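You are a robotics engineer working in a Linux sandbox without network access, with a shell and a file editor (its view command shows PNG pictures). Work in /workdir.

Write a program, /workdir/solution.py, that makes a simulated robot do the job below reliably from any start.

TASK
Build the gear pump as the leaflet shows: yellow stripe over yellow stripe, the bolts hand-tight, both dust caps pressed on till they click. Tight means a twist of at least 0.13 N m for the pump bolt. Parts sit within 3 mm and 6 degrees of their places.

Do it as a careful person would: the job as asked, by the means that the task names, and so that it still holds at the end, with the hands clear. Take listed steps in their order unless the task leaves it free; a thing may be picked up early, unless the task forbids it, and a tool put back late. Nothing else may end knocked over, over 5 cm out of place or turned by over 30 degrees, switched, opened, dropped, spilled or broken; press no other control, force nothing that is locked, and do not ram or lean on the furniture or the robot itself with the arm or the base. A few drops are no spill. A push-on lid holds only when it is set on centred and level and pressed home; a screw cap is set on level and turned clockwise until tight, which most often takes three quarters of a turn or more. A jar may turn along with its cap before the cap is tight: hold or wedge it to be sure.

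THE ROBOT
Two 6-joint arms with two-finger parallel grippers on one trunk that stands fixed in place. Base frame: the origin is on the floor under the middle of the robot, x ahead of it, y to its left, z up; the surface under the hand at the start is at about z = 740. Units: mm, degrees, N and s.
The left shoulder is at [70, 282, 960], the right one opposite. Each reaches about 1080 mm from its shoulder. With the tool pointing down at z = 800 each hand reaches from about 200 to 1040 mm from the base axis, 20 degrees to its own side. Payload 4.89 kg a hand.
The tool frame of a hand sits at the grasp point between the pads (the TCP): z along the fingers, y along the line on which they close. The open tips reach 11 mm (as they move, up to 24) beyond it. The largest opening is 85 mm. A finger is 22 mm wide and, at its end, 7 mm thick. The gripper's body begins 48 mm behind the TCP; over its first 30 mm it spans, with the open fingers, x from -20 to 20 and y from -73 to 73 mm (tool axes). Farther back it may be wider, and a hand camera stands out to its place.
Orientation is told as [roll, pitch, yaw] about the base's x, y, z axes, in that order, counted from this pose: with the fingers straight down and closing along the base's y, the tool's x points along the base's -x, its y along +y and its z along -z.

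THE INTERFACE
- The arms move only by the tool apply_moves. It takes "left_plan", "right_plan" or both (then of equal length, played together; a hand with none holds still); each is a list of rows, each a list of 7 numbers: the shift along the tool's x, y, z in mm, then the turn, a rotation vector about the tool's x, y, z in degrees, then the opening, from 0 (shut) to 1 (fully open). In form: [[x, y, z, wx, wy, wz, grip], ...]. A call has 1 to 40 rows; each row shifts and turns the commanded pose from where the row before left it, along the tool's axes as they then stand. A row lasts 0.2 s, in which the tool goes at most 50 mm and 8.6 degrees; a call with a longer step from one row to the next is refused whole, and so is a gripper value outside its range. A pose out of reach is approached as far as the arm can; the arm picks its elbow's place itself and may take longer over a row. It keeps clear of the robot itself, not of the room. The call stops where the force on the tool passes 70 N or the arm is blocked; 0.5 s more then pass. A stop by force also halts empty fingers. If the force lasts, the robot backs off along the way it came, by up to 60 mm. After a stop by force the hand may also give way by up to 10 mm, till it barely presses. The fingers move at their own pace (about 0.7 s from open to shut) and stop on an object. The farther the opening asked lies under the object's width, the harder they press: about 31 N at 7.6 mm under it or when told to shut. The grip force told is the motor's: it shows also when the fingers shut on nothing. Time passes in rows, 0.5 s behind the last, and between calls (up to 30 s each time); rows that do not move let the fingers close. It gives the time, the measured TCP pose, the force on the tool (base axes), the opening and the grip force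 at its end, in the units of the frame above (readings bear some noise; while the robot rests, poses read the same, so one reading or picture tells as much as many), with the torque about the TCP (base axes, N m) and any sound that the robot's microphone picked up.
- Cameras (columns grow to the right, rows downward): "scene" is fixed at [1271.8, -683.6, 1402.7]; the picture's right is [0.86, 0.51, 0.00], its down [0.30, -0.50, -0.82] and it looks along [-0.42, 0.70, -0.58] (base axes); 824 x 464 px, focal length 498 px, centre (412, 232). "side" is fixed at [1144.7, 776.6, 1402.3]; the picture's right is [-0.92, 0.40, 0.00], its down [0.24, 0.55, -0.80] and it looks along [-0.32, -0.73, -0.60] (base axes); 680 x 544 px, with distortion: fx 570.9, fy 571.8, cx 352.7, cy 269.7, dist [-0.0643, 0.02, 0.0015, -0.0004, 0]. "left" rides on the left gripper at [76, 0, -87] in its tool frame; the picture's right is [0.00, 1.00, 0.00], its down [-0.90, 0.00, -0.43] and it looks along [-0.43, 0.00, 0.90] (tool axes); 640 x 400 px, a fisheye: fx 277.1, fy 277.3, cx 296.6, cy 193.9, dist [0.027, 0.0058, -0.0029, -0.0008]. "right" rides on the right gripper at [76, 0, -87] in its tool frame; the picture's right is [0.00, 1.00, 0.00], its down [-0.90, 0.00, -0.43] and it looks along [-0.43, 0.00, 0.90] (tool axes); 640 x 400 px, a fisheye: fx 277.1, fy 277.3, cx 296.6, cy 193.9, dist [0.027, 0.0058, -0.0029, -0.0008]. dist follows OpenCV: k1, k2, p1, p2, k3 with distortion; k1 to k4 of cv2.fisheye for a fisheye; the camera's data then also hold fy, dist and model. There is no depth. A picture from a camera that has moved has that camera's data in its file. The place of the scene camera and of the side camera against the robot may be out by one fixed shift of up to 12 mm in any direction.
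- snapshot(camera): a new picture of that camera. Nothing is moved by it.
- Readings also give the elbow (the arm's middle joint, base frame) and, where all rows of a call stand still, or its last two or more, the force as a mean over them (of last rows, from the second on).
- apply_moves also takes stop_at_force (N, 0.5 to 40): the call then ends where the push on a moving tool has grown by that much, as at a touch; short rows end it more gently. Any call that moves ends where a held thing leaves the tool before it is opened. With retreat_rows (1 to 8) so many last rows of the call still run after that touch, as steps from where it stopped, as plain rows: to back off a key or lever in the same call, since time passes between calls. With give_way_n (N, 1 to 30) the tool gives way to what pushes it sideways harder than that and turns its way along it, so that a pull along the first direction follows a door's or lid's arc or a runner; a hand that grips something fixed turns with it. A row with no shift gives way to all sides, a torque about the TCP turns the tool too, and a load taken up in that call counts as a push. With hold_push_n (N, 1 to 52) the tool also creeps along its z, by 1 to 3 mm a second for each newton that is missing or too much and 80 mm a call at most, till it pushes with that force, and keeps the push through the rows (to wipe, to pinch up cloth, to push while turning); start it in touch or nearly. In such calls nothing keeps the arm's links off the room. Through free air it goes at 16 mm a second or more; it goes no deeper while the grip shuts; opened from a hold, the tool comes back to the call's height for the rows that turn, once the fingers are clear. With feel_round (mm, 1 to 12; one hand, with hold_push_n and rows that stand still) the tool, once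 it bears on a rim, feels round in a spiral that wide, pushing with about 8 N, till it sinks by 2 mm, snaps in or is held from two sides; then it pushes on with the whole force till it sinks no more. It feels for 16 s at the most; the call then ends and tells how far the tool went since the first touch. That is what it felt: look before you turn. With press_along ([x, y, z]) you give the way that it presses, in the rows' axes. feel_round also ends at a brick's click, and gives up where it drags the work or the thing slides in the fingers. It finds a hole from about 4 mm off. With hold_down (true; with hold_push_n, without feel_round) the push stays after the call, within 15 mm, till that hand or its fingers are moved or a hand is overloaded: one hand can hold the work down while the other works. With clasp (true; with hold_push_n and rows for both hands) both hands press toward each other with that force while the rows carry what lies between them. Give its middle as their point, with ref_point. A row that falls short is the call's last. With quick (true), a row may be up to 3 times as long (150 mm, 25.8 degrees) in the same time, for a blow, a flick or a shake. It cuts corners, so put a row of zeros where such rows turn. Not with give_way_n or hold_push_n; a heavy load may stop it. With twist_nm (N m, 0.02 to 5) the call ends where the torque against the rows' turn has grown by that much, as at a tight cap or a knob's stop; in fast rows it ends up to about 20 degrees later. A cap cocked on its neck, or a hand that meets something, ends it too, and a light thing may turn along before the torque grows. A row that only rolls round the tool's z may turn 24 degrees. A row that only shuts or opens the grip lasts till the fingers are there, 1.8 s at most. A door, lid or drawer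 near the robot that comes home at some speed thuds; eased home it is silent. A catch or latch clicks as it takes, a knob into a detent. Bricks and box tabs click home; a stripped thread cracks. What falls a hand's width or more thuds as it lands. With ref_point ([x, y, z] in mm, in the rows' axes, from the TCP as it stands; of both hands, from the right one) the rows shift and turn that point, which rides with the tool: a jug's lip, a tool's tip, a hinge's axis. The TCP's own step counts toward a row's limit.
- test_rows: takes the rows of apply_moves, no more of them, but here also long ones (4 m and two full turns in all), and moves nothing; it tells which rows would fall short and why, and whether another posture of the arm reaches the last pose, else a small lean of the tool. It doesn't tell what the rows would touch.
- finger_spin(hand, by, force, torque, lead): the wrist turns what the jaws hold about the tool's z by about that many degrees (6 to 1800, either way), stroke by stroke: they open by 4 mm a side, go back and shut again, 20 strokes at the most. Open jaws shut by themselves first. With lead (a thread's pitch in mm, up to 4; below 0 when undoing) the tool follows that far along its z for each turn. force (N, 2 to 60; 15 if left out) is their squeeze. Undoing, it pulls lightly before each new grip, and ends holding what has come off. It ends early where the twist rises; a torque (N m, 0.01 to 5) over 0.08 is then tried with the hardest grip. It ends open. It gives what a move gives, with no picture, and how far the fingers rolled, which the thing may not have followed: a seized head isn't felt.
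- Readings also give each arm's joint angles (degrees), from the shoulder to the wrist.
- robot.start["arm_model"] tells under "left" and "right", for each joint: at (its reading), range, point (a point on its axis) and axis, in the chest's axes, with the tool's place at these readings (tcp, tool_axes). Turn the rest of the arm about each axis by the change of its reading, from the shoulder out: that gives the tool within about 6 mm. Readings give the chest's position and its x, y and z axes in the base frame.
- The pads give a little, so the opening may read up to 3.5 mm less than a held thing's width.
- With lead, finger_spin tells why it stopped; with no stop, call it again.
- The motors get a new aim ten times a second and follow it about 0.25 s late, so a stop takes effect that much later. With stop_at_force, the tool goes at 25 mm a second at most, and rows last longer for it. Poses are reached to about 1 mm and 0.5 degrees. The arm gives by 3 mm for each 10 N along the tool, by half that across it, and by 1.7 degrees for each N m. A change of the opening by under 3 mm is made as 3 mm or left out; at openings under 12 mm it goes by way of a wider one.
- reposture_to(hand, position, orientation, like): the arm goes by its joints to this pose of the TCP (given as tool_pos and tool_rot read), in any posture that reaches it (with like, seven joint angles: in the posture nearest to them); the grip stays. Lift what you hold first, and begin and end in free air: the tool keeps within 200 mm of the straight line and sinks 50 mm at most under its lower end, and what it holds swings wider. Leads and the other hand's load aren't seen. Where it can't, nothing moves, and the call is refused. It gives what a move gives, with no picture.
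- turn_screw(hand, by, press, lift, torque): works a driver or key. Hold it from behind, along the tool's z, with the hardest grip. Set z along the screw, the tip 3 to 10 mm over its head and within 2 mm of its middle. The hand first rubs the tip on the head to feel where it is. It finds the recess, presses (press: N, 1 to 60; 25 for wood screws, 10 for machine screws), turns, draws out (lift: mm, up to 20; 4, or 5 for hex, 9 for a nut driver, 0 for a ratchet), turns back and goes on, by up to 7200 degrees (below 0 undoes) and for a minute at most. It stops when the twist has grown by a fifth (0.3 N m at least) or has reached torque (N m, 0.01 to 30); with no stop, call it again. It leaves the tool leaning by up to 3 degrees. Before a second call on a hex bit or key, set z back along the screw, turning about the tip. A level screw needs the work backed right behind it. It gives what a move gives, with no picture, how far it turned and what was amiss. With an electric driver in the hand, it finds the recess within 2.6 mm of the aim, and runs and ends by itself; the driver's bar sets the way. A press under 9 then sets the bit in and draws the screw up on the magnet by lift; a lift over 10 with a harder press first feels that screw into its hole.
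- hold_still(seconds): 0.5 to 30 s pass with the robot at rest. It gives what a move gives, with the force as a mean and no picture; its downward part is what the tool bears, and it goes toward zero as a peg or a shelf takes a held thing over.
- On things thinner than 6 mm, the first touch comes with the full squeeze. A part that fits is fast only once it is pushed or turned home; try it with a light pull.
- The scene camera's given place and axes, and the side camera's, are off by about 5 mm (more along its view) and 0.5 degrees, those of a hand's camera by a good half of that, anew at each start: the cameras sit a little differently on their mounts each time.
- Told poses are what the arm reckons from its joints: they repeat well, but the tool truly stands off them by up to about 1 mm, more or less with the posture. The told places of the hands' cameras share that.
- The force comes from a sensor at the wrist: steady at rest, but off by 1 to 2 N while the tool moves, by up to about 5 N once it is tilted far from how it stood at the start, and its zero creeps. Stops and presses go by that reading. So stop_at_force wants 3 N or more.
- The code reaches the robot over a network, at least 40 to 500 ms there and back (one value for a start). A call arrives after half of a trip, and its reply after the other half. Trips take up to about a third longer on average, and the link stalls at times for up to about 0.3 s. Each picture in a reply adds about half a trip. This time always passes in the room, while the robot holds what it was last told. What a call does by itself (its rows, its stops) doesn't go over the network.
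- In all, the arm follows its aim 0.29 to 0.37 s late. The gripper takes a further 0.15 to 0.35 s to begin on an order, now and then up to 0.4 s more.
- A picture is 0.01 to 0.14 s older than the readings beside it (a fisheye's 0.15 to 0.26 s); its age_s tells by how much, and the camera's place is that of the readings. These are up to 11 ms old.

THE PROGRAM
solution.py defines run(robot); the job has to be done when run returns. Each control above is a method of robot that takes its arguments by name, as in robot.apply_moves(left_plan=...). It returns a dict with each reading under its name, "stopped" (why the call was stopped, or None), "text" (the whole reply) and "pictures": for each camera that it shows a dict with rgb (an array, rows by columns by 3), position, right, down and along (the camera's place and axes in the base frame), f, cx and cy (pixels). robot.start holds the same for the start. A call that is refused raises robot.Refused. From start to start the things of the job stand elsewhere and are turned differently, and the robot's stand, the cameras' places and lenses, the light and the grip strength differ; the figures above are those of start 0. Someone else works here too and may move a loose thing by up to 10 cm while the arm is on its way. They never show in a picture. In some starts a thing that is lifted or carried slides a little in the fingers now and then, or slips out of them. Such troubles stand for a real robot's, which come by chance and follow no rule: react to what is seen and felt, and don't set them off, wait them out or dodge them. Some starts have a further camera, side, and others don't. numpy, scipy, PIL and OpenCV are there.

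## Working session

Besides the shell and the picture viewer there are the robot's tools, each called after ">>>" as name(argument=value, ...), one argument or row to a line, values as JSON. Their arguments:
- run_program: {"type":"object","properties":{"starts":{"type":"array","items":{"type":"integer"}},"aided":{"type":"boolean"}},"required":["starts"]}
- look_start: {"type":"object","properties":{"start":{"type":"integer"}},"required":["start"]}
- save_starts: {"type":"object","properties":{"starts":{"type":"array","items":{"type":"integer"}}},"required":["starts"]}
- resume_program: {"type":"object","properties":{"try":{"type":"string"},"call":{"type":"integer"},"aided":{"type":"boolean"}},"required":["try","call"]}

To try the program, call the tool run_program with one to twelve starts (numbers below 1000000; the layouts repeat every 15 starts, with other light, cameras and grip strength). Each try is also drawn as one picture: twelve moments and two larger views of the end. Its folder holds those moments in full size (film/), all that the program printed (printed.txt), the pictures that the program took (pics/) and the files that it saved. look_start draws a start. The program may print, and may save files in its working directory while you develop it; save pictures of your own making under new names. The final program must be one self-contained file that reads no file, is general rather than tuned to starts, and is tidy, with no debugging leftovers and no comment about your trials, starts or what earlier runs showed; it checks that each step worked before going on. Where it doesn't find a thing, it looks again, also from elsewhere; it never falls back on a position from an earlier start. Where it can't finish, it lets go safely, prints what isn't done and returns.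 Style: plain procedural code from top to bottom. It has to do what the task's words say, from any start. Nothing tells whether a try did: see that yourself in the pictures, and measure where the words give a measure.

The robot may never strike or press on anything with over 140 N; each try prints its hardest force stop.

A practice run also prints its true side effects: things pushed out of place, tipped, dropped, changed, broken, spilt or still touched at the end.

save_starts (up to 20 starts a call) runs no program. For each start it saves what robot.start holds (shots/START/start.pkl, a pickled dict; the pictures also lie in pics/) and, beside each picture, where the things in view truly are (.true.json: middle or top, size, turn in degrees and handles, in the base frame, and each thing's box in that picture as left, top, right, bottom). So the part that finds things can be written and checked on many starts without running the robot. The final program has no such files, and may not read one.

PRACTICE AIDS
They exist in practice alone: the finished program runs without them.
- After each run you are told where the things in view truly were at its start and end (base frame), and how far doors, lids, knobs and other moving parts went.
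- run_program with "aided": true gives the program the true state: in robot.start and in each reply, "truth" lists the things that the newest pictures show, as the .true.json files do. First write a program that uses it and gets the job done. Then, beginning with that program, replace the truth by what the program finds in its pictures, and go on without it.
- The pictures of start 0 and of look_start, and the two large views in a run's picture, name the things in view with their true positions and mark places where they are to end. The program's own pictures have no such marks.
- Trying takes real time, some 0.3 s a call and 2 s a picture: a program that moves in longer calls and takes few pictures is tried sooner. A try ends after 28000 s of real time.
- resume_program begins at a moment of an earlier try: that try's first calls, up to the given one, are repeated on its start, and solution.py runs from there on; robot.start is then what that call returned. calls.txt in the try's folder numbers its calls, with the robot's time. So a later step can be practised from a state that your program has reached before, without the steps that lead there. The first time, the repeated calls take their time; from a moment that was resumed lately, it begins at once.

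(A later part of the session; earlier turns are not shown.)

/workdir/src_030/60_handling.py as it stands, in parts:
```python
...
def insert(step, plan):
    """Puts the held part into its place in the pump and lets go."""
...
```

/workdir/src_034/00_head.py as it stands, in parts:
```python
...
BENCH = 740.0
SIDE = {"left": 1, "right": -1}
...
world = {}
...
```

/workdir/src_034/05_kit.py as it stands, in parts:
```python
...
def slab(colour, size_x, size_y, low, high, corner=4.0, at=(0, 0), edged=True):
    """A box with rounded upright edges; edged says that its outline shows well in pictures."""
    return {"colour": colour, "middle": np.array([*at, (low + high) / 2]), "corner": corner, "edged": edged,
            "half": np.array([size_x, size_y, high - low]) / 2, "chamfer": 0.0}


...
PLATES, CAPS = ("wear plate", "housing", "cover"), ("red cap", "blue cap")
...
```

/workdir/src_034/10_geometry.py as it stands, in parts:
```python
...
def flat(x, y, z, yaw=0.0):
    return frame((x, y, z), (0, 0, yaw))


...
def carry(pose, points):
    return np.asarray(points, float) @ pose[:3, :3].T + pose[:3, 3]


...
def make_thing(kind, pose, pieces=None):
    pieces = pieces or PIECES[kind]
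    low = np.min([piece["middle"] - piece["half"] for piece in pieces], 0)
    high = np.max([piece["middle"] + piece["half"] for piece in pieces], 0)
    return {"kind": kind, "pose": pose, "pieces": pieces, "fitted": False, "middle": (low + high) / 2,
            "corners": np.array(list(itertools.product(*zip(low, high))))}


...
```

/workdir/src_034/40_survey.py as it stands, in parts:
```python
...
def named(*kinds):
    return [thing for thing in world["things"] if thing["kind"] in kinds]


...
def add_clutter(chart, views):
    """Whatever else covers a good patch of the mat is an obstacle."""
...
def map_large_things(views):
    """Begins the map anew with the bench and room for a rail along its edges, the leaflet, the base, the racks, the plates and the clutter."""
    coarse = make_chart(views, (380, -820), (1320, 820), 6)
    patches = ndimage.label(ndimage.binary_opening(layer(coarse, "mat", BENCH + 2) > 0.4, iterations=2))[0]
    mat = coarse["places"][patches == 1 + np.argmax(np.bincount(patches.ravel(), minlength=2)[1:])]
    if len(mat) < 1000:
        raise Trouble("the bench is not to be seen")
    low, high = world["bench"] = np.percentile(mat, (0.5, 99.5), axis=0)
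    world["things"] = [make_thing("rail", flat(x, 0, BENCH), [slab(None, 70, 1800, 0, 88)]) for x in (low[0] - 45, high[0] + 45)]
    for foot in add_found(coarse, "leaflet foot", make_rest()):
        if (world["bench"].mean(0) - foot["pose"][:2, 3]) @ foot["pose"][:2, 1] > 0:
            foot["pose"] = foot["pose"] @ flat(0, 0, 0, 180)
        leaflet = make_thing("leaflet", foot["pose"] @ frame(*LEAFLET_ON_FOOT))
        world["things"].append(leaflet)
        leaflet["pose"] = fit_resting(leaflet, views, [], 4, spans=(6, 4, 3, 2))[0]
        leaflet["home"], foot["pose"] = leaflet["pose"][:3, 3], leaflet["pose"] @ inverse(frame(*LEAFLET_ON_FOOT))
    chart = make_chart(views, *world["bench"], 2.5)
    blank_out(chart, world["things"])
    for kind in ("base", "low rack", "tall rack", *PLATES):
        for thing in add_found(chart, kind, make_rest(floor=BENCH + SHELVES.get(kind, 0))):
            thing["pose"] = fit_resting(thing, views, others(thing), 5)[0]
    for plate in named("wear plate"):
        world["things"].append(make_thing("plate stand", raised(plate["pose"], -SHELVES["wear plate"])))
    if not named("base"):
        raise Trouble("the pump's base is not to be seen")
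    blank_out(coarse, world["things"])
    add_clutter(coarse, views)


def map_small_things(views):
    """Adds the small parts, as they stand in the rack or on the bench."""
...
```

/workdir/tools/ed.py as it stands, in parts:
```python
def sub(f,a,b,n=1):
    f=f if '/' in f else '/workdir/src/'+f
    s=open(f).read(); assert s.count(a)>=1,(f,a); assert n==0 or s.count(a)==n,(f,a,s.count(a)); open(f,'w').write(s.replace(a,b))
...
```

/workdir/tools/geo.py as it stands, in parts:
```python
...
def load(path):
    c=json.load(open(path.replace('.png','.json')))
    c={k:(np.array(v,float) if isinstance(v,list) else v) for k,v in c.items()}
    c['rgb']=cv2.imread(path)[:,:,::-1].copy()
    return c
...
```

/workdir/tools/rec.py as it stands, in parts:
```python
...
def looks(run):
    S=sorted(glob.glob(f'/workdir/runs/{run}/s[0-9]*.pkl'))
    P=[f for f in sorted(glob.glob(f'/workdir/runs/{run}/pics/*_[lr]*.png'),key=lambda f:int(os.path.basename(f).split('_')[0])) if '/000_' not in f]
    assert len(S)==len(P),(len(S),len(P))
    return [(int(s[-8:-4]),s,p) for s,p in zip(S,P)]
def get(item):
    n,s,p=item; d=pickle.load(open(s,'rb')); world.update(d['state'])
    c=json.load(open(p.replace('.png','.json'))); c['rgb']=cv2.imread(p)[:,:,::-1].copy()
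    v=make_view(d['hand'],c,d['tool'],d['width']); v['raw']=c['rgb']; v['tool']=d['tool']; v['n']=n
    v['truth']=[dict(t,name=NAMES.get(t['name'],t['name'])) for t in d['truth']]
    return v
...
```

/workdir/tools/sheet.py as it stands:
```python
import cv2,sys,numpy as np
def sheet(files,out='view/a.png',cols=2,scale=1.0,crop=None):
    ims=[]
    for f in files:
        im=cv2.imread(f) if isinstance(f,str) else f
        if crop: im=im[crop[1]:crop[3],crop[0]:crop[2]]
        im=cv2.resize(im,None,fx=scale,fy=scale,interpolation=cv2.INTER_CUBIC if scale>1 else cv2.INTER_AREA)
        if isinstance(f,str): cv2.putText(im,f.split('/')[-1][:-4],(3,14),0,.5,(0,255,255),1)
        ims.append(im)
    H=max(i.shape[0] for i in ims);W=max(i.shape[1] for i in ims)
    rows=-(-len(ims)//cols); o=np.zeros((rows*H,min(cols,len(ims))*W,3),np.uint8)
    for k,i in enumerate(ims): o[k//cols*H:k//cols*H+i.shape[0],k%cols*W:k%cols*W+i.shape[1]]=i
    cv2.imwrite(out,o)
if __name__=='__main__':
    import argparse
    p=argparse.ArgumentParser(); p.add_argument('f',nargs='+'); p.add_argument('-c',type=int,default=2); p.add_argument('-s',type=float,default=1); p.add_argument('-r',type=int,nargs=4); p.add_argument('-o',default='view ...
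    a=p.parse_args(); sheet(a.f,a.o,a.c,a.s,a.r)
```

```bash
cd /workdir && cat src/30_camera.py src/35_finding.py
```

```text
# ---------------------------------------------------------------- pictures

def make_view(hand, picture, tool, width):
    """A picture of a hand's camera, with the fingers masked and its colours taken relative to the bench mat."""
    told = np.eye(4)
    told[:3] = np.array([picture[key] for key in ("right", "down", "along", "position")], float).T
    rgb = cv2.GaussianBlur(picture["rgb"].astype(np.float32), (0, 0), 0.6)
    view = {"hand": hand, "told": told, "dist": [float(k) for k in picture["dist"]],
            "focal": np.array([picture["f"], picture["fy"]]), "centre": np.array([picture["cx"], picture["cy"]])}
    rows, columns = np.indices(rgb.shape[:2])
    free = (np.hypot(columns - picture["cx"], rows - picture["cy"]) < 1.1 * picture["f"]).astype(np.uint8)
    pad, links = finger_balls(width)
    links = (links[:, None, :3] + (links[:, None, 3:] + 3) * np.vstack([np.eye(3), -np.eye(3)])).reshape(-1, 3)
    palm = np.array([(x, y, z) for x in (-22, 22) for y in (0, 40) for z in (-48, -90)])
    knuckle = np.vstack([pad[pad[:, 1] > width / 2, :3], links[links[:, 1] > width / 2 + 8]])
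    for mirror, points in itertools.product(((1, 1, 1), (1, -1, 1)), (pad[:, :3], knuckle, np.vstack([links, palm[palm[:, 1] > 0]]), palm)):
        cv2.fillConvexPoly(free, cv2.convexHull(project(view, carry(tool, points * mirror)).round().astype(np.int32)), 0)
    view["free"] = cv2.erode(free, np.ones((3, 3), np.uint8), borderValue=0)
    logs = np.log(rgb + 6)
    red, blue = logs[..., 0] - logs[..., 1], logs[..., 2] - logs[..., 1]
    green = (free > 0) & (red < -0.08) & (blue > red - 0.15) & (blue < 0.12)
    view["rgb"] = rgb / np.median(rgb[green] if green.sum() > 500 else rgb[free > 0], axis=0)
    return view


def camera_pose(view):
    return view["told"] @ view.get("mount", world["mount"][view["hand"]])


def eye_of(view):
    return camera_pose(view)[:3, 3]


def project(view, points):
    pose = camera_pose(view).astype(points.dtype)
    local = (points - pose[:3, 3]) @ pose[:3, :3]
    radius = np.hypot(local[..., 0], local[..., 1]) + 1e-9
    angle = np.arctan2(radius, local[..., 2])
    a2, k = np.minimum(angle, 1.5) ** 2, view["dist"]
    bent = angle * (1 + a2 * (k[0] + a2 * (k[1] + a2 * (k[2] + a2 * k[3]))))
    return view["centre"] + view["focal"] * local[..., :2] * (bent / radius)[..., None]


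def sample(image, pixels):
    """The picture's values at an array of pixel places."""
    places = pixels.astype(np.float32).reshape(-1, pixels.shape[-2], 2)
    values = cv2.remap(image, places[..., 0], places[..., 1], cv2.INTER_LINEAR)
    return values.reshape(pixels.shape[:-1] + image.shape[2:])


def likeness(rgb, colour):
    """From 0 to 1, how like a colour of the kit these values are."""
    logs = np.log(rgb + 0.03)
    red, blue, bright = COLOURS[colour]
    tint = (logs[..., 0] - logs[..., 1] - red) ** 2 + (logs[..., 2] - logs[..., 1] - blue) ** 2
    shade = (logs[..., 0] + logs[..., 1] + logs[..., 2]) / 3 - bright
    vivid = (red ** 2 + blue ** 2) ** 0.5
    return np.exp(-0.5 * (tint / (0.06 + 0.2 * vivid) ** 2 + (shade / (0.4 + 0.5 * vivid)) ** 2))


# ---------------------------------------------------------------- fitting outlines

def in_sight(points, eye, screens):
    """Whether nothing of these things stands between each point and the eye."""
    rays = points[:, None] + unit(eye - points)[:, None] * np.r_[1.5, 3:60:2.0, 60:120:6.0][:, None]
    return distance_to(screens, rays, 5.0).min(1) > -0.3


def outline_of(thing, pose, eye, screens):
    """The thing's edges that show from the eye, in its own frame: points and their tangents."""
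    local = carry(inverse(pose), eye)
    points, tangents = [], []
    for piece in thing["pieces"]:
        if not piece["edged"]:
            continue
        rim, outward = rim_of(piece, np.clip(piece["half"][:2].max() / 3, 2, 5) if piece["half"].max() < 100 else 15)
        facing = (unit(local - rim) * outward).sum(1) > 0.15
        for end in (1, -1):
            edge = rim + end * piece["half"][2] * UP
            face_shows = end * (local[2] - edge[0, 2]) > 0
            shows = facing | face_shows
            shows &= (distance_to([dict(thing, pose=np.eye(4))], edge + 0.4 * (outward + end * UP)) > 0.2) | (piece["half"][2] < 1)
            points.append((edge - piece["chamfer"] * (outward if face_shows else end * UP))[shows])
            tangents.append(np.cross(UP, outward)[shows])
        if piece["corner"] == piece["half"][0]:
            way = (local - piece["middle"]) * (1, 1, 0)
            sine, spacing = min(piece["corner"] / length(way), 1.0), 2.5 * length(local - piece["middle"]) / length(way)
            along = np.arange(spacing / 2 - piece["half"][2], piece["half"][2] - spacing / 3, spacing)[:, None] * UP
            for side in (1, -1):
                graze = sine * unit(way) + side * np.sqrt(1 - sine ** 2) * np.cross(UP, unit(way))
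                points.append(piece["middle"] + piece["corner"] * graze + along)
                tangents.append(np.tile(UP, (len(along), 1)))
    body = thing["pieces"][0]
    face = body["middle"][2] + np.sign(local[2] - body["middle"][2]) * body["half"][2]
    for x, y, radius in [] if thing["kind"] in CAPS and face > 0 else HOLES.get(thing["kind"], []):
        ways = ring(1, int(np.clip(3 * radius, 16, 36)))
        edge = (x, y, face) + radius * ways
        shows = np.all([np.hypot(edge[:, 0] - a, edge[:, 1] - b) > r - 0.1 for a, b, r in HOLES[thing["kind"]]], 0)
        points.append(edge[shows])
        tangents.append(np.cross(UP, ways)[shows])
    points, tangents = np.vstack(points), np.vstack(tangents)
    shows = in_sight(carry(pose, points), eye, [dict(thing, pose=pose)] + screens)
    return points[shows], tangents[shows]


def find_edges(view, pose, outline, span):
    """For each outline point the nearest strong edge across it: place, normal, weight, and whether it is in view."""
    points = carry(pose, outline[0])
    pixels = project(view, points)
    normal = unit(project(view, points + 0.1 * outline[1] @ pose[:3, :3].T) - pixels)[:, ::-1] * (1, -1)
    offsets = np.arange(-span - 1, span + 1.01, 0.5)
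    probes = pixels[:, None] + offsets[None, :, None] * normal[:, None]
    slope = sample(view["rgb"], probes - 0.6 * normal[:, None]) - sample(view["rgb"], probes + 0.6 * normal[:, None])
    fall = length(slope) + 3 * slope.std(2)
    peak = (fall[:, 1:-1] >= fall[:, :-2]) & (fall[:, 1:-1] >= fall[:, 2:])
    best = 1 + np.argmax(peak * np.sqrt(fall[:, 1:-1]) * np.exp(-0.5 * (offsets[1:-1] / span) ** 2), 1)
    each = np.arange(len(best))
    before, top, after = fall[each, best - 1], fall[each, best], fall[each, best + 1]
    offset = offsets[best] + 0.25 * np.clip((before - after) / np.minimum(before - 2 * top + after, -1e-6), -1, 1)
    seen = sample(view["free"], np.stack([pixels, pixels + offset[:, None] * normal], 1)).min(1) > 0
    weight = seen * peak[each, best - 1] * np.clip((top - 0.04) / 0.15, 0, 1)
    return pixels + offset[:, None] * normal, normal, weight, seen


def fit_edges(thing, scene, spread, spans, screens=()):
    """Fits the numbers that scene(numbers) turns into pairs of a view and the thing's pose.

    Gives the numbers and the share of the visible outline that lies on an edge."""
    spread = np.array(spread, float)
    x = np.zeros(len(spread))
    for span in spans:
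        pairs = scene(x * spread)
        outlines = [outline_of(thing, pose, eye_of(view), list(screens)) for view, pose in pairs]
        used = [i for i, outline in enumerate(outlines) if len(outline[0])]
        if not used:
            return x * spread, 0.0
        edges = {i: find_edges(*pairs[i], outlines[i], span) for i in used}
        weight, seen = (np.concatenate([edges[i][column] for i in used]) for column in (2, 3))

        def misses(numbers):
            moved = scene(numbers * spread)
            return np.concatenate([((project(moved[i][0], carry(moved[i][1], outlines[i][0])) - edges[i][0]) * edges[i][1]).sum(1)
                                   for i in used])

        miss = misses(x)
        slopes = np.stack([(misses(x + 0.01 * step) - miss) / 0.01 for step in np.eye(len(x))], 1)
        change = np.zeros(len(x))
        for _ in range(8):
            trust = weight / (1 + ((miss + slopes @ change) / (0.3 * span)) ** 2)
            change = -np.linalg.solve(slopes.T @ (trust[:, None] * slopes) + 2 * np.eye(len(x)), slopes.T @ (trust * miss) + 2 * x)
        x = x + change
    on_edge = (weight > 0.3) & (abs(miss + slopes @ change) < 1.2)
    return x * spread, on_edge.sum() / max(seen.sum(), 0.3 * len(seen), 12)


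def fit_resting(thing, views, screens, spread=3.0, lift=0.01, spans=(5, 3, 2, 1.5)):
    """The pose of a thing at rest that suits these views best, and how well it does. Lift frees its height and lean."""

    def pose_for(numbers):
        return shifted(turned(thing["pose"], numbers[3:], middle_of(thing)), numbers[:3])

    numbers, share = fit_edges(thing, lambda numbers: [(view, pose_for(numbers)) for view in views],
                               (spread, spread, lift, lift, lift, spread), spans, screens)
    return pose_for(numbers), share


# ---------------------------------------------------------------- finding things

def make_chart(views, low, high, cell):
    """A grid over the bench on which the views are laid, height by height."""
    xs, ys = (np.arange(a, b, cell, dtype=np.float32) for a, b in zip(low, high))
    return {"views": [dict(view, free=view["free"].copy()) for view in views], "cell": cell, "layers": {},
            "places": np.stack(np.meshgrid(xs, ys, indexing="ij"), -1)}


def blank_out(chart, things):
    """Takes known things out of the chart's views, so that they are not mistaken for others."""
    chart["layers"].clear()
    for thing in things:
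        for piece in thing["pieces"]:
            rim = rim_of(piece, 12)[0]
            points = carry(thing["pose"], np.vstack([rim + end * piece["half"][2] * UP for end in (1, -1)]))
            for view in chart["views"] if piece["colour"] != "orange" else []:
                ahead = unit(points - eye_of(view)) @ camera_pose(view)[:3, 2] > 0.2
                if ahead.sum() > 2:
                    hull = cv2.convexHull(project(view, points[ahead]).round().astype(np.int32))
                    cv2.fillConvexPoly(view["free"], hull, 0)
                    cv2.polylines(view["free"], [hull], True, 0, 3)


def laid_views(chart, z):
    """For each view its colours at the chart's places at this height, and how much they count."""
    points = np.dstack([chart["places"], np.full(chart["places"].shape[:2], z, np.float32)])
    for view in chart["views"]:
        pixels, ray = project(view, points), eye_of(view).astype(np.float32) - points
        reach = length(ray)
        yield sample(view["rgb"], pixels), sample(view["free"], pixels) * np.maximum(ray[..., 2] / reach, 0) ** 3 * (300 / reach) ** 2


def layer(chart, colour, z):
    """How much of a colour the views show at each place at this height."""
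    if (colour, z) not in chart["layers"] and colour == "no mat":
        chart["layers"][colour, z] = 1 - np.max([(weight > 0) * likeness(rgb, "mat") for rgb, weight in laid_views(chart, z)], 0)
    if (colour, z) not in chart["layers"]:
        total, weights = 0, 0.02
        for rgb, weight in laid_views(chart, z):
            total, weights = total + weight * likeness(rgb, colour), weights + weight
        chart["layers"][colour, z] = total / weights
    return chart["layers"][colour, z]


@functools.cache
def marks_of(kind, way, cell, bore_weight=0.0):
    """A thing from above: for each colour, places (x, y, z, weight) that have it and, weighted below 0, that do not."""
    rest = resting(kind, way)
    thing = make_thing(kind, rest)
    corners = carry(rest, thing["corners"])
    low, high = corners.min(0) - (5 * cell + 8, 5 * cell + 8, 0), corners.max(0) + (5 * cell + 8, 5 * cell + 8, 0)
    grid = np.stack(np.meshgrid(*(np.arange(a + cell / 4, b, cell / 2) for a, b in zip(low[:2], high[:2])), indexing="ij"), -1)
    top, owner = np.full(grid.shape[:2], -1.0), np.full(grid.shape[:2], -1)
    for z in np.arange(0.1, high[2] + 1, max(1.0, cell / 2)):
        local = carry(inverse(rest), np.dstack([grid, np.full(grid.shape[:2], z)]))
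        for index, piece in enumerate(thing["pieces"]):
            inside = piece_distance(piece, local) < cell / 8
            if index == 0 and way == ("upside down" if kind in CAPS else "upright"):
                for x, y, radius in HOLES.get(kind, []):
                    inside &= np.hypot(local[..., 0] - x, local[..., 1] - y) > radius
            top[inside], owner[inside] = z, index
    marks = {}
    for colour in {piece["colour"] for piece in thing["pieces"]} - {None}:
        own = np.isin(owner, [i for i, piece in enumerate(thing["pieces"]) if piece["colour"] == colour])
        if own.sum() < 12:
            continue
        away, nearest = ndimage.distance_transform_edt(~own, cell / 2, return_indices=True)
        round_about = (away > 1 + cell / 2) & (away < 6 + 2 * cell) & ((owner < 0) | (colour in ("yellow", "slate")))
        bore = round_about & ndimage.binary_fill_holes(own)
        weight = own / own.sum() - round_about / round_about.sum() - bore_weight * bore / max(bore.sum(), 1)
        marks[colour] = np.dstack([grid, top[tuple(nearest)], weight])[weight != 0]
    return marks


def evidence(thing, views, screens):
    """How well the views show a resting part's colours where they belong, and not round about."""
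    placing, scores = thing["pose"] @ inverse(resting(thing["kind"], thing["way"])), []
    for colour, rows in marks_of(thing["kind"], thing["way"], *((3.0, 0) if thing["kind"] in PLATES else (1.5, 0.5))).items():
        points, total, seen = carry(placing, rows[:, :3]), 0, 0
        for view in views:
            pixels = project(view, points)
            shows = sample(view["free"], pixels)
            shows[rows[:, 3] > 0] &= in_sight(points[rows[:, 3] > 0] + UP, eye_of(view), screens)
            total, seen = total + shows * likeness(sample(view["rgb"], pixels), colour), seen + shows.astype(int)
        body, about = np.maximum(rows[:, 3], 0), np.maximum(-rows[:, 3], 0)
        if body @ (seen > 0) > 0.25:
            scores.append(body @ total / (body @ seen) - about.sum() * (about @ total) / (about @ seen + 1e-6))
    return np.exp(np.mean(np.log(np.maximum(scores, 0.01)))) if scores else 0.0


def matches(chart, kind, way, floor):
    """Poses at which the chart shows this thing resting on this floor, with their scores, the best first."""
    rest, cell = resting(kind, way), chart["cell"]
    marks = marks_of(kind, way, cell)
    upright_rod = PIECES[kind][0]["corner"] == PIECES[kind][0]["half"][0] and way != "lying"
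    one_way = kind in ("cover", "bolt", "drive gear")
    yaws = [0] if upright_rod else np.arange(0, 360 if one_way else 180, 9 if kind in COUNTS else 3)
    scores, rung = [], 4 * cell
    for yaw in yaws:
        score = 1.0
        for colour, rows in marks.items():
            cells = np.round(carry(flat(0, 0, 0, yaw), rows[:, :3])[:, :2] / cell).astype(int)
            levels = rung * np.round((floor + rows[:, 2] - 2) / rung) + 2
            reach, total = abs(cells).max(), 0
            for z in np.unique(levels):
                kernel = np.zeros((2 * reach + 1, 2 * reach + 1), np.float32)
                np.add.at(kernel, tuple((cells[levels == z] + reach).T), rows[levels == z, 3])
                total = total + cv2.filter2D(layer(chart, colour, z), -1, kernel, borderType=cv2.BORDER_CONSTANT)
            score = score * np.maximum(total, 0.01) ** (1 / len(marks))
        scores.append(score)
    best, which = np.max(scores, 0), np.argmax(scores, 0)
    peaks = np.argwhere((best == ndimage.maximum_filter(best, int(14 / cell) | 1)) & (best > 0.1))
    found = [(float(best[i, j]), flat(*chart["places"][i, j], floor, yaws[which[i, j]]) @ rest) for i, j in peaks]
    return sorted(found, key=lambda match: -match[0])[:60]
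```

```bash
cd /workdir && for r in 030 031 032 033 034 035; do for d in runs/${r}_*; do echo "$(basename $d) $(grep 'map clutter' $d/log.txt | cut -c1-90 | sed 's/.*map clutter//' | tr '\n' ';')"; done; done | cut -c1-260; cat tools/devhooks.py
```

```text
030_start30  [ 491.  -573.   864.5] 0 0.00; [495.  569.  864.5] 0 0.00;
030_start31  [494.  569.  864.5] 0 0.00; [ 494.  -574.   864.5] 0 0.00;
030_start32  [1201.  -602.   864.5] 0 0.00; [1207.   454.   864.5] 0 0.00;
030_start33  [ 492.  -449.   864.5] 0 0.00; [499.  674.  864.5] 0 0.00;
030_start35  [1202.  -462.   864.5] 0 0.00; [1206.   660.   864.5] 0 0.00;
030_start36  [ 495.  -573.   864.5] 0 0.00; [498.  569.  864.5] 0 0.00;
030_start38  [ 506.  -689.   864.5] 0 0.00; [493.  460.  864.5] 0 0.00;
030_start39  [ 492.  -513.   864.5] 0 0.00; [508.  625.  864.5] 0 0.00;
030_start40  [1201.  -462.   864.5] 0 0.00; [1207.   665.   864.5] 0 0.00;
030_start41  [ 491.  -574.   864.5] 0 0.00; [494.  569.  864.5] 0 0.00;
030_start43  [1202.  -462.   864.5] 0 0.00; [1206.   668.   864.5] 0 0.00;
030_start44  [ 492.  -571.   864.5] 0 0.00; [495.  569.  864.5] 0 0.00;
031_start45  [ 497.  -573.   864.5] 0 0.00; [495.  569.  864.5] 0 0.00;
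031_start47  [1201.  -601.   864.5] 0 0.00; [1206.   456.   864.5] 0 0.00;
031_start48  [ 491.  -457.   864.5] 0 0.00; [495.  671.  864.5] 0 0.00;
031_start49  [1199.  -551.   864.5] 0 0.00; [1204.   559.   864.5] 0 0.00;
031_start50  [1201.  -462.   864.5] 0 0.00; [1206.   663.   864.5] 0 0.00;
031_start52  [ 507.  -690.   864.5] 0 0.00; [494.  458.  864.5] 0 0.00;
031_start53  [ 505.  -689.   864.5] 0 0.00; [493.  458.  864.5] 0 0.00;
031_start54  [ 492.  -512.   864.5] 0 0.00; [495.  625.  864.5] 0 0.00;
031_start55  [1202.  -462.   864.5] 0 0.00; [1208.   669.   864.5] 0 0.00;
031_start57  [ 495.  -575.   864.5] 0 0.00; [498.  569.  864.5] 0 0.00;
031_start58  [1198.  -463.   864.5] 0 0.00; [1204.   664.   864.5] 0 0.00;
031_start59  [ 494.  -575.   864.5] 0 0.00; [514.  569.  864.5] 0 0.00;
032_start53 
033_start60  [ 509.  -575.   864.5] 0 0.00; [512.  569.  864.5] 0 0.00;
033_start61  [ 511.  -574.   864.5] 0 0.00; [511.  567.  864.5] 0 0.00;
033_start62 
033_start63  [510.  679.  864.5] 0 0.00; [ 512.  -449.   861.5] 0 0.00;
033_start64 
033_start65 
033_start66  [ 510.  -575.   864.5] 0 0.00; [513.  570.  864.5] 0 0.00;
033_start67  [ 521.  -689.   864.5] 0 0.00; [516.  403.  855.5] 0 0.00; [515.  490.  807.5] 0 0.00;
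033_start68  [ 520.  -695.   864.5] 0 0.00; [515.  402.  855.5] 0 0.00; [514.  490.  807.5] 0 0.00;
033_start69  [511.  628.  864.5] 0 0.00; [ 513.  -512.   864.5] 0 0.00;
033_start70 
033_start73 
034_start75  [ 509.  -575.   864.5] 0 0.00; [512.  569.  864.5] 0 0.00;
034_start76  [ 510.  -576.   864.5] 0 0.00; [512.  570.  864.5] 0 0.00;
034_start77 
034_start78  [513.  676.  864.5] 0 0.00; [ 513.  -451.   861.5] 0 0.00;
034_start79 
034_start80 
034_start81  [ 510.  -574.   864.5] 0 0.00; [513.  567.  864.5] 0 0.00;
034_start82  [ 520.  -689.   864.5] 0 0.00; [513.  403.  855.5] 0 0.00; [514.  490.  807.5] 0 0.00;
034_start83  [ 520.  -692.   864.5] 0 0.00; [516.  496.  807.5] 0 0.00; [517.  402.  852.5] 0 0.00;
034_start84  [514.  629.  864.5] 0 0.00; [ 514.  -516.   864.5] 0 0.00;
034_start85 
034_start88 
035_start100 
035_start101  [523.  570.  864.5] 0 0.00; [1033.    41.   771.5] 0 0.00;
035_start103 
035_start90  [ 518.  -576.   864.5] 0 0.00; [514.  607.  810.5] 0 0.00; [519.  511.  864.5] 0 0.00;
035_start92 
035_start93  [509.  676.  864.5] 0 0.00; [ 512.  -454.   861.5] 0 0.00;
035_start94 
035_start95 
035_start96  [ 509.  -575.   864.5] 0 0.00; [513.  569.  864.5] 0 0.00;
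035_start97  [ 519.  -692.   864.5] 0 0.00; [516.  402.  855.5] 0 0.00; [514.  490.  807.5] 0 0.00;
035_start98  [ 519.  -692.   864.5] 0 0.00; [514.  402.  855.5] 0 0.00; [514.  493.  807.5] 0 0.00;
035_start99  [510.  628.  864.5] 0 0.00; [ 513.  -511.   864.5] 0 0.00;


# ---- development hooks
import os, sys, json, pickle, time, traceback
np.set_printoptions(precision=2, suppress=True, linewidth=200)
DEV = {"calls": 0, "last_move": 0, "log": None, "truth": [], "n": 0, "troubles": [], "pics": 0}
NAMES = {'bronze bushing': 'bushing', 'dowel pin': 'dowel', 'gear housing': 'housing', 'pump cover': 'cover', 'blue dust cap': 'blue cap', 'red dust cap': 'red cap', 'pump bolt': 'bolt'}


def log(*a):
    if DEV["log"] is None:
        DEV["log"] = open("log.txt", "a")
    print("%4d %6.0f" % (DEV["calls"], world["reply"].get("t", 0)), *a, file=DEV["log"], flush=True)


class Watch:
    def __init__(self, robot):
        self.robot, self.start, self.Refused = robot, robot.start, robot.Refused

    def __getattr__(self, name):
        def call(**k):
            DEV["calls"] += 1
            r = getattr(self.robot, name)(**k)
            if name == "apply_moves":
                DEV["last_move"] = DEV["calls"]
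            if name == "snapshot":
                DEV["pics"] += 1
            if r.get("truth"):
                DEV["truth"] = r["truth"]
            if r.get("heard") or (r.get("stopped") and not k.get("stop_at_force")) or (r.get("stopped") and "push" not in r["stopped"] and "force" not in r["stopped"]):
                log("   !!", name, "stopped:", r.get("stopped"), "heard:", r.get("heard"), r.get((world["busy"] or "left") + "_tool_pos") if "left the" in str(r.get("stopped")) else "")
            odd = {key: v for key, v in r.items() if "reach" in key or "short" in key or "leant" in key}
            if odd:
                log("   !!", odd)
            return r
        return call


def watch(robot):
    return Watch(robot)


def true_near(thing):
    T = DEV["truth"]
    T = T.get("things", []) if isinstance(T, dict) else T
    T = [t for t in T if isinstance(t, dict) and NAMES.get(t.get("name"), t.get("name")) == thing["kind"] and "centre" in t]
    t = min(T, key=lambda t: length(np.array(t["centre"]) - middle_of(thing)), default=None)
    return "true %s%s" % (np.array(t["centre"]), " tilt %s" % t["tilt"] if t["tilt"] else "") if t else ""


def log_true(thing, tool, pose):
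    T = DEV["truth"]
    T = T.get("things", []) if isinstance(T, dict) else T
    T = [t for t in T if NAMES.get(t.get("name"), t.get("name")) == thing["kind"]]
    mid = carry(tool @ pose, thing["middle"])
    if T:
        t = min(T, key=lambda t: length(np.array(t["centre"]) - mid))
        off = np.array(t["centre"]) - mid
        log("   true in hand: world", off, "tool", off @ tool[:3, :3], "tilt", t["tilt"], "SLID" if 1.9 < length(off) < 40 else "")


def log_trouble():
    tb = traceback.extract_tb(sys.exc_info()[2])
    text = str(sys.exc_info()[1]) + " @ " + ">".join(f.name for f in tb[1:]) + ("" if sys.exc_info()[0] is Trouble else " CRASH " + traceback.format_exc())
    DEV["troubles"].append((len(STEPS) - len(world["steps"]), text))
    log("  TROUBLE", text)


def log_map():
    for t in world["things"]:
        log("  map", t["kind"], middle_of(t), "%.0f" % yaw_of(t["pose"]), "%.2f" % t.get("score", 0))


def keep_view(view, thing, pose, name):
    points = outline_of(thing, pose, eye_of(view), [])[0]
    if not len(points):
        return
    uv = project(view, carry(pose, points))
    c, h = (uv.min(0) + uv.max(0)) / 2, (uv.max(0) - uv.min(0)).max() / 2 + 12
    s = 200 / h
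    M = np.array([[s, 0, -(c[0] - h) * s], [0, s, -(c[1] - h) * s]])
    im = cv2.warpAffine(np.ascontiguousarray(np.clip(view["rgb"] * (105, 125, 110), 0, 255).astype(np.uint8)[:, :, ::-1]), M, (400, 400), flags=cv2.INTER_CUBIC)
    for q in uv @ M[:, :2].T + M[:, 2]:
        cv2.circle(im, (int(round(q[0])), int(round(q[1]))), 1, (255, 0, 255), -1)
    cv2.imwrite("v%04d_%s_%s.jpg" % (DEV["calls"], name, thing["kind"].replace(" ", "")), im)


def state():
    return {k: v for k, v in world.items() if k not in ("robot", "reply")}


def checkpoint(n):
    if DEV["last_move"] != DEV["calls"]:
        play(world["busy"] or "left", [world["aim"][world["busy"] or "left"]])
    pickle.dump((state(), DEV["calls"]), open("w%02d.pkl" % n if n >= 0 else "wmap.pkl", "wb"))
    log("STEP", n, world["steps"][0][0], "cpu %.0f" % time.process_time())
    if n == DEV.get("stop"):
        raise Trouble("dev stop")


def resumed():
    if os.path.exists("/workdir/dev.json"):
        DEV.update(json.load(open("/workdir/dev.json")))
    if world["reply"].get("t", 0) < 1:
        return False
    for path in DEV["resume"].split():
        saved, DEV["calls"] = pickle.load(open(path, "rb"))
        if all(gap(saved["aim"][h], tool_pose(h))[0] < 2.5 for h in SIDE):
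            break
    log("resumed", path)
    DEV["skip early"] = "wmap" not in path
    DEV["last_move"] = DEV["calls"]
    world.update(saved)
    upgrade()
    return True


def upgrade():
    world.setdefault("surveys", 1)
    for t in world["things"]:
        if t["kind"] == "base":
            t["pieces"] = PIECES["base"]
        if "floor" in t and "on" not in t:
            t.update(make_rest(t["way"], t["floor"], named("tall rack")[0] if t["floor"] > BENCH + 20 and not t["fitted"] else None))
    if not named("rail"):
        world["things"] += [make_thing("rail", flat(x, 0, BENCH), [slab(None, 70, 1800, 0, 88)]) for x in world["bench"][:, 0] + (-45, 45)]


def summary():
    log("END", len(world["steps"]), "left; pics", DEV["pics"], "cpu %.0f" % time.process_time())


_look = look


def look(hand):
    view = _look(hand)
    DEV["n"] += 1
    pickle.dump({"hand": hand, "tool": tool_pose(hand), "width": opening(hand), "state": state(), "truth": DEV["truth"]}, open("s%04d.pkl" % DEV["calls"], "wb"))
    return view


_learn_the_bench, _fetch_early, _do_step, _check_the_map = learn_the_bench, fetch_early, do_step, check_the_map


def learn_the_bench():
    if not resumed():
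        _learn_the_bench()
        log_map()
        checkpoint(-1)
    return True


def check_the_map():
    if not DEV.get("skip early"):
        _check_the_map()


def fetch_early():
    if not DEV.get("skip early"):
        _fetch_early()
    if DEV.get("only early"):
        world["steps"] = []


def do_step(step):
    global PATIENCE
    checkpoint(len(STEPS) - len(world["steps"]))
    if not DEV.get("inject"):
        return _do_step(step)
    PATIENCE, DEV["armed"] = 2, int(RNG.uniform() < DEV["inject"].get(step[0], DEV["inject"]["all"])) * DEV.get("again", 1)
    if DEV.get("from"):
        DEV.setdefault("first", DEV["from"][RNG.integers(len(DEV["from"]))])
        DEV["armed"] *= STEPS.index(step) >= DEV["first"]
    try:
        _do_step(step)
    except Trouble:
        log("  GAVE UP")
        if step[0] in PLATES or "gear" in step[0]:
            raise
        if loose(step[0]):
            lost = [t for t in loose(step[0]) if t.get("confirmed")]
            for t in lost[:1]:
                t["kind"] = "lost"


RNG = np.random.default_rng()
_play, _finish_part = play, finish_part


def play(hand, poses, **options):
    if DEV.get("armed") and world["held"] and sys._getframe(1).f_code.co_name == "travel" and (not DEV.get("near") or sys._getframe(2).f_code.co_name == "fit"):
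        DEV["armed"] -= 1
        world["troubles"] = []
        k, grip = int(RNG.integers(len(poses))), world["grip"][hand]
        if DEV.get("near"):
            k = int(RNG.choice(np.nonzero(length(((np.array(poses) @ world["held"]["pose"])[:, :2, 3] - world["pump"][hand][:2, 3])) < DEV["near"])[0]))
        if k > 36:
            _play(hand, poses[:k - 30])
            poses, k = poses[k - 30:], 30
        way = np.array([world["aim"][hand], *poses[:k + 3]])
        steps = inverse(way[:-1]) @ way[1:]
        grips = np.where(np.arange(len(steps)) < k, grip, world["held"]["grip"]["width"] + 12)
        note(world["robot"].apply_moves(**{hand + "_plan": np.c_[steps[:, :3, 3], turn_of(steps), np.minimum(grips / 85, 1)].tolist()}))
        world["aim"][hand], world["grip"][hand] = tool_pose(hand), grips[-1]
        set_grip(hand, grips[-1] + 5)
        log("   INJECT", (tool_pose(hand) @ world["held"]["pose"])[:3, 3], "pump", (inverse(world["pump"][hand]) @ tool_pose(hand) @ world["held"]["pose"])[:3, 3])
        set_grip(hand, grip)
        return False
    return _play(hand, poses, **options)


def finish_part(step):
    if DEV.get("inject") and step[0] == "bolt":
        return True
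    return _finish_part(step)
```

```bash
cd /workdir && cat tools/dev.py tools/rec.py tools/ed.py && ls runs/035_start101 | head -30 && ls runs/035_start101/pics | head -5; ls runs/035_start101/pics | wc -l
```

```text
"""offline access to the program's parts"""
import glob, json, os, sys, pickle, time
import numpy as np, cv2
np.set_printoptions(precision=2,suppress=True,linewidth=150)
sys.path.insert(0,'/workdir/tools')
from sheet import sheet
for f in sorted(glob.glob('/workdir/src/[0-9]*.py')): exec(compile(open(f).read(),f,'exec'))
world.update(mount={'left':np.eye(4),'right':np.eye(4)},things=[],held=None,busy=None,sounds='',pump={});world['ruled out']=[];world['failed']=[]
def log(*a): print(*a)
def keep_view(*a): pass
NOM=np.eye(4); NOM[:3]=np.array([[0,1,0],[-.9030,0,-.4297],[-.4297,0,.9030],[76.2,0,-86.9]]).T
def loadview(path,width=85):
    c=json.load(open(path.replace('.png','.json'))); c['rgb']=cv2.imread(path)[:,:,::-1].copy()
    T=np.eye(4); T[:3]=np.array([c[k] for k in ('right','down','along','position')]).T
    v=make_view('left' if 'left' in path else 'right',c,T@np.linalg.inv(NOM),width); v['raw']=c['rgb']; v['path']=path
    return v
def overlay(view,items,scale=5,size=None,px=200):
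    uv=np.vstack([project(view,carry(p,o[:,:3])) for p,o in items]); c=(uv.min(0)+uv.max(0))/2
    h=size or int((uv.max(0)-uv.min(0)).max()/2+8); scale=scale if size else px/h
    M=np.array([[scale,0,-(c[0]-h)*scale],[0,scale,-(c[1]-h)*scale]])
    im=cv2.warpAffine(np.ascontiguousarray(view['raw'][:,:,::-1]),M,(int(2*h*scale),int(2*h*scale)),flags=cv2.INTER_CUBIC)
    for q in uv@M[:,:2].T+M[:,2]: cv2.circle(im,(int(round(q[0])),int(round(q[1]))),1,(255,0,255),-1)
    return im
NAMES={'bronze bushing':'bushing','dowel pin':'dowel','gear housing':'housing','pump cover':'cover','blue dust cap':'blue cap','red dust cap':'red cap','pump bolt':'bolt'}
def truths(s):
    return [dict(t,name=NAMES.get(t['name'],t['name'])) for t in json.load(open(f'/workdir/shots/{s%15}/pics/000_scene.true.json'))['things']]
def upgrade():
    for t in world["things"]:
        if t["kind"] == "base":
            t["pieces"] = PIECES["base"]
        if "floor" in t and "on" not in t:
            t.update(make_rest(t["way"], t["floor"], named("tall rack")[0] if t["floor"] > BENCH + 20 and not t["fitted"] else None))
    if not named("rail"):
        world["things"] += [make_thing("rail", flat(x, 0, BENCH), [slab(None, 70, 1800, 0, 88)]) for x in world["bench"][:, 0] + (-45, 45)]


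"""recorded looks of a run"""
import sys; sys.path.insert(0,'/workdir/tools')
from dev import *
import re
def looks(run):
    S=sorted(glob.glob(f'/workdir/runs/{run}/s[0-9]*.pkl'))
    P=[f for f in sorted(glob.glob(f'/workdir/runs/{run}/pics/*_[lr]*.png'),key=lambda f:int(os.path.basename(f).split('_')[0])) if '/000_' not in f]
    assert len(S)==len(P),(len(S),len(P))
    return [(int(s[-8:-4]),s,p) for s,p in zip(S,P)]
def get(item):
    n,s,p=item; d=pickle.load(open(s,'rb')); world.update(d['state'])
    c=json.load(open(p.replace('.png','.json'))); c['rgb']=cv2.imread(p)[:,:,::-1].copy()
    v=make_view(d['hand'],c,d['tool'],d['width']); v['raw']=c['rgb']; v['tool']=d['tool']; v['n']=n
    v['truth']=[dict(t,name=NAMES.get(t['name'],t['name'])) for t in d['truth']]
    return v
def after(run,n,count):
    L=[x for x in looks(run) if x[0]>n][:count]
    return [get(x) for x in L[::-1]][::-1]
def crop(v,point,half=55,px=260):
    c=project(v,np.array([point],float))[0]; h=half*v['focal'][0]/length(eye_of(v)-point); s=px/2/h
    M=np.array([[s,0,-(c[0]-h)*s],[0,s,-(c[1]-h)*s]])
    return cv2.warpAffine(np.ascontiguousarray(v['raw'][:,:,::-1]),M,(px,px),flags=cv2.INTER_CUBIC),M
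def sub(f,a,b,n=1):
    f=f if '/' in f else '/workdir/src/'+f
    s=open(f).read(); assert s.count(a)>=1,(f,a); assert n==0 or s.count(a)==n,(f,a,s.count(a)); open(f,'w').write(s.replace(a,b))
import re
def swap(f,name,new):
    f='/workdir/src/'+f; s=open(f).read()
    m=re.search(r'^def '+name+r'\(.*?(?=^\n\n(?:def |@|#|[A-Z_]+ =)|\Z)',s,re.S|re.M); assert m,name
    open(f,'w').write(s[:m.start()]+new.lstrip('\n')+s[m.end():])
calls.txt
film
film.png
log.txt
pics
printed.txt
s0003.pkl
s0006.pkl
s0009.pkl
s0012.pkl
s0015.pkl
s0018.pkl
s0021.pkl
s0024.pkl
s0028.pkl
s0031.pkl
s0034.pkl
s0037.pkl
s0040.pkl
s0043.pkl
s0046.pkl
s0049.pkl
s0052.pkl
s0055.pkl
s0058.pkl
s0061.pkl
s0064.pkl
s0067.pkl
s0070.pkl
s0073.pkl
000_left.json
000_left.png
000_right.json
000_right.png
000_scene.json
436
```

View /workdir/start0/pics/000_scene.png

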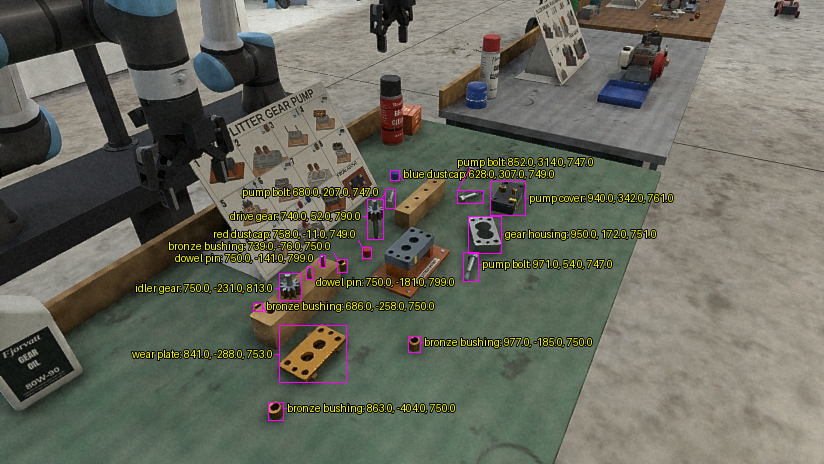

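```bash
cd /workdir
cat > tools/t50.py <<'E'
"""replay the mapping of runs: clutter"""
import sys; sys.path.insert(0,'/workdir/tools')
from rec import *
def survey_views(run):
    L=looks(run); end=pickle.load(open(f'/workdir/runs/{run}/wmap.pkl','rb'))
    L=[x for x in L if x[0]<=end[1]]
    V=[get(x) for x in L]
    world.update(end[0])
    return V[:16],V[:16]+V[32:],end[0]
if __name__=='__main__':
  for run in [os.path.basename(d) for a in sys.argv[1:] for d in sorted(glob.glob('/workdir/runs/'+a+'*'))]:
    first,V,st=survey_views(run)
    T={t['name']:t for v in V for t in v['truth']}
    import dev
    out=[]
    for views,mount in ((first,{h:np.eye(4) for h in SIDE}),(V,st['mount'])):
        world['mount']=mount
        map_large_things(views)
        out.append(' '.join('[%s top %d n%d]'%(' '.join('%d'%x for x in np.r_[carry(c['pose'],c['corners']).min(0)[:2],carry(c['pose'],c['corners']).max(0)[:2]]),carry(c['pose'],c['corners'])[:,2].max(),len(c['pieces'])) for c in named('clutter'))+' plates %d'%len(named(*PLATES)))
    print(run,np.round(world['bench']).ravel()); print('   ',out[0]); print('   ',out[1],flush=True)
E
python tools/t50.py 035_start101 034_start77 && python - <<'E'
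import sys; sys.path.insert(0,'/workdir/tools')
from ed import *
sub('40_survey.py','''    low, high = world["bench"] = np.percentile(mat, (0.5, 99.5), axis=0)
    world["things"] = [make_thing("rail", flat(x, 0, BENCH), [slab(None, 70, 1800, 0, 88)]) for x in (low[0] - 45, high[0] + 45)]
''','''    world["bench"], world["things"] = np.percentile(mat, (0.5, 99.5), axis=0), []
''')
sub('40_survey.py','''    add_clutter(coarse, views)

''','''    add_clutter(coarse, views)
    world["things"] += [make_thing("rail", flat(x, 0, BENCH), [slab(None, 70, 1800, 0, 88)]) for x in world["bench"][:, 0] + (-45, 45)]

''')
sub('35_finding.py','''    for thing in things:
        for piece in thing["pieces"]:
            rim = rim_of''','''    for thing in things:
        for piece in thing["pieces"] if thing["kind"] != "rail" else []:
            rim = rim_of''')
E
python tools/t50.py 035_start101 034_start77
```

```text
035_start101 [ 446. -688. 1238.  686.]
    [484 468 558 658 top 989 n34] [994 -16 1074 94 top 803 n10] plates 3
    [484 466 562 674 top 989 n39] [992 -14 1074 96 top 803 n10] plates 3
034_start77 [ 452. -784. 1250.  590.]
     plates 3
     plates 3
035_start101 [ 446. -688. 1238.  686.]
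    [448 -652 534 -496 top 989 n13] [448 468 558 678 top 989 n37] plates 3
    [448 -650 534 -496 top 989 n14] [448 464 562 674 top 989 n38] plates 3
034_start77 [ 452. -784. 1250.  590.]
    [1160 392 1246 504 top 989 n3] [1162 -638 1246 -562 top 989 n1] plates 3
    [1156 -638 1246 -562 top 989 n1] [1170 396 1246 506 top 989 n3] plates 3
```

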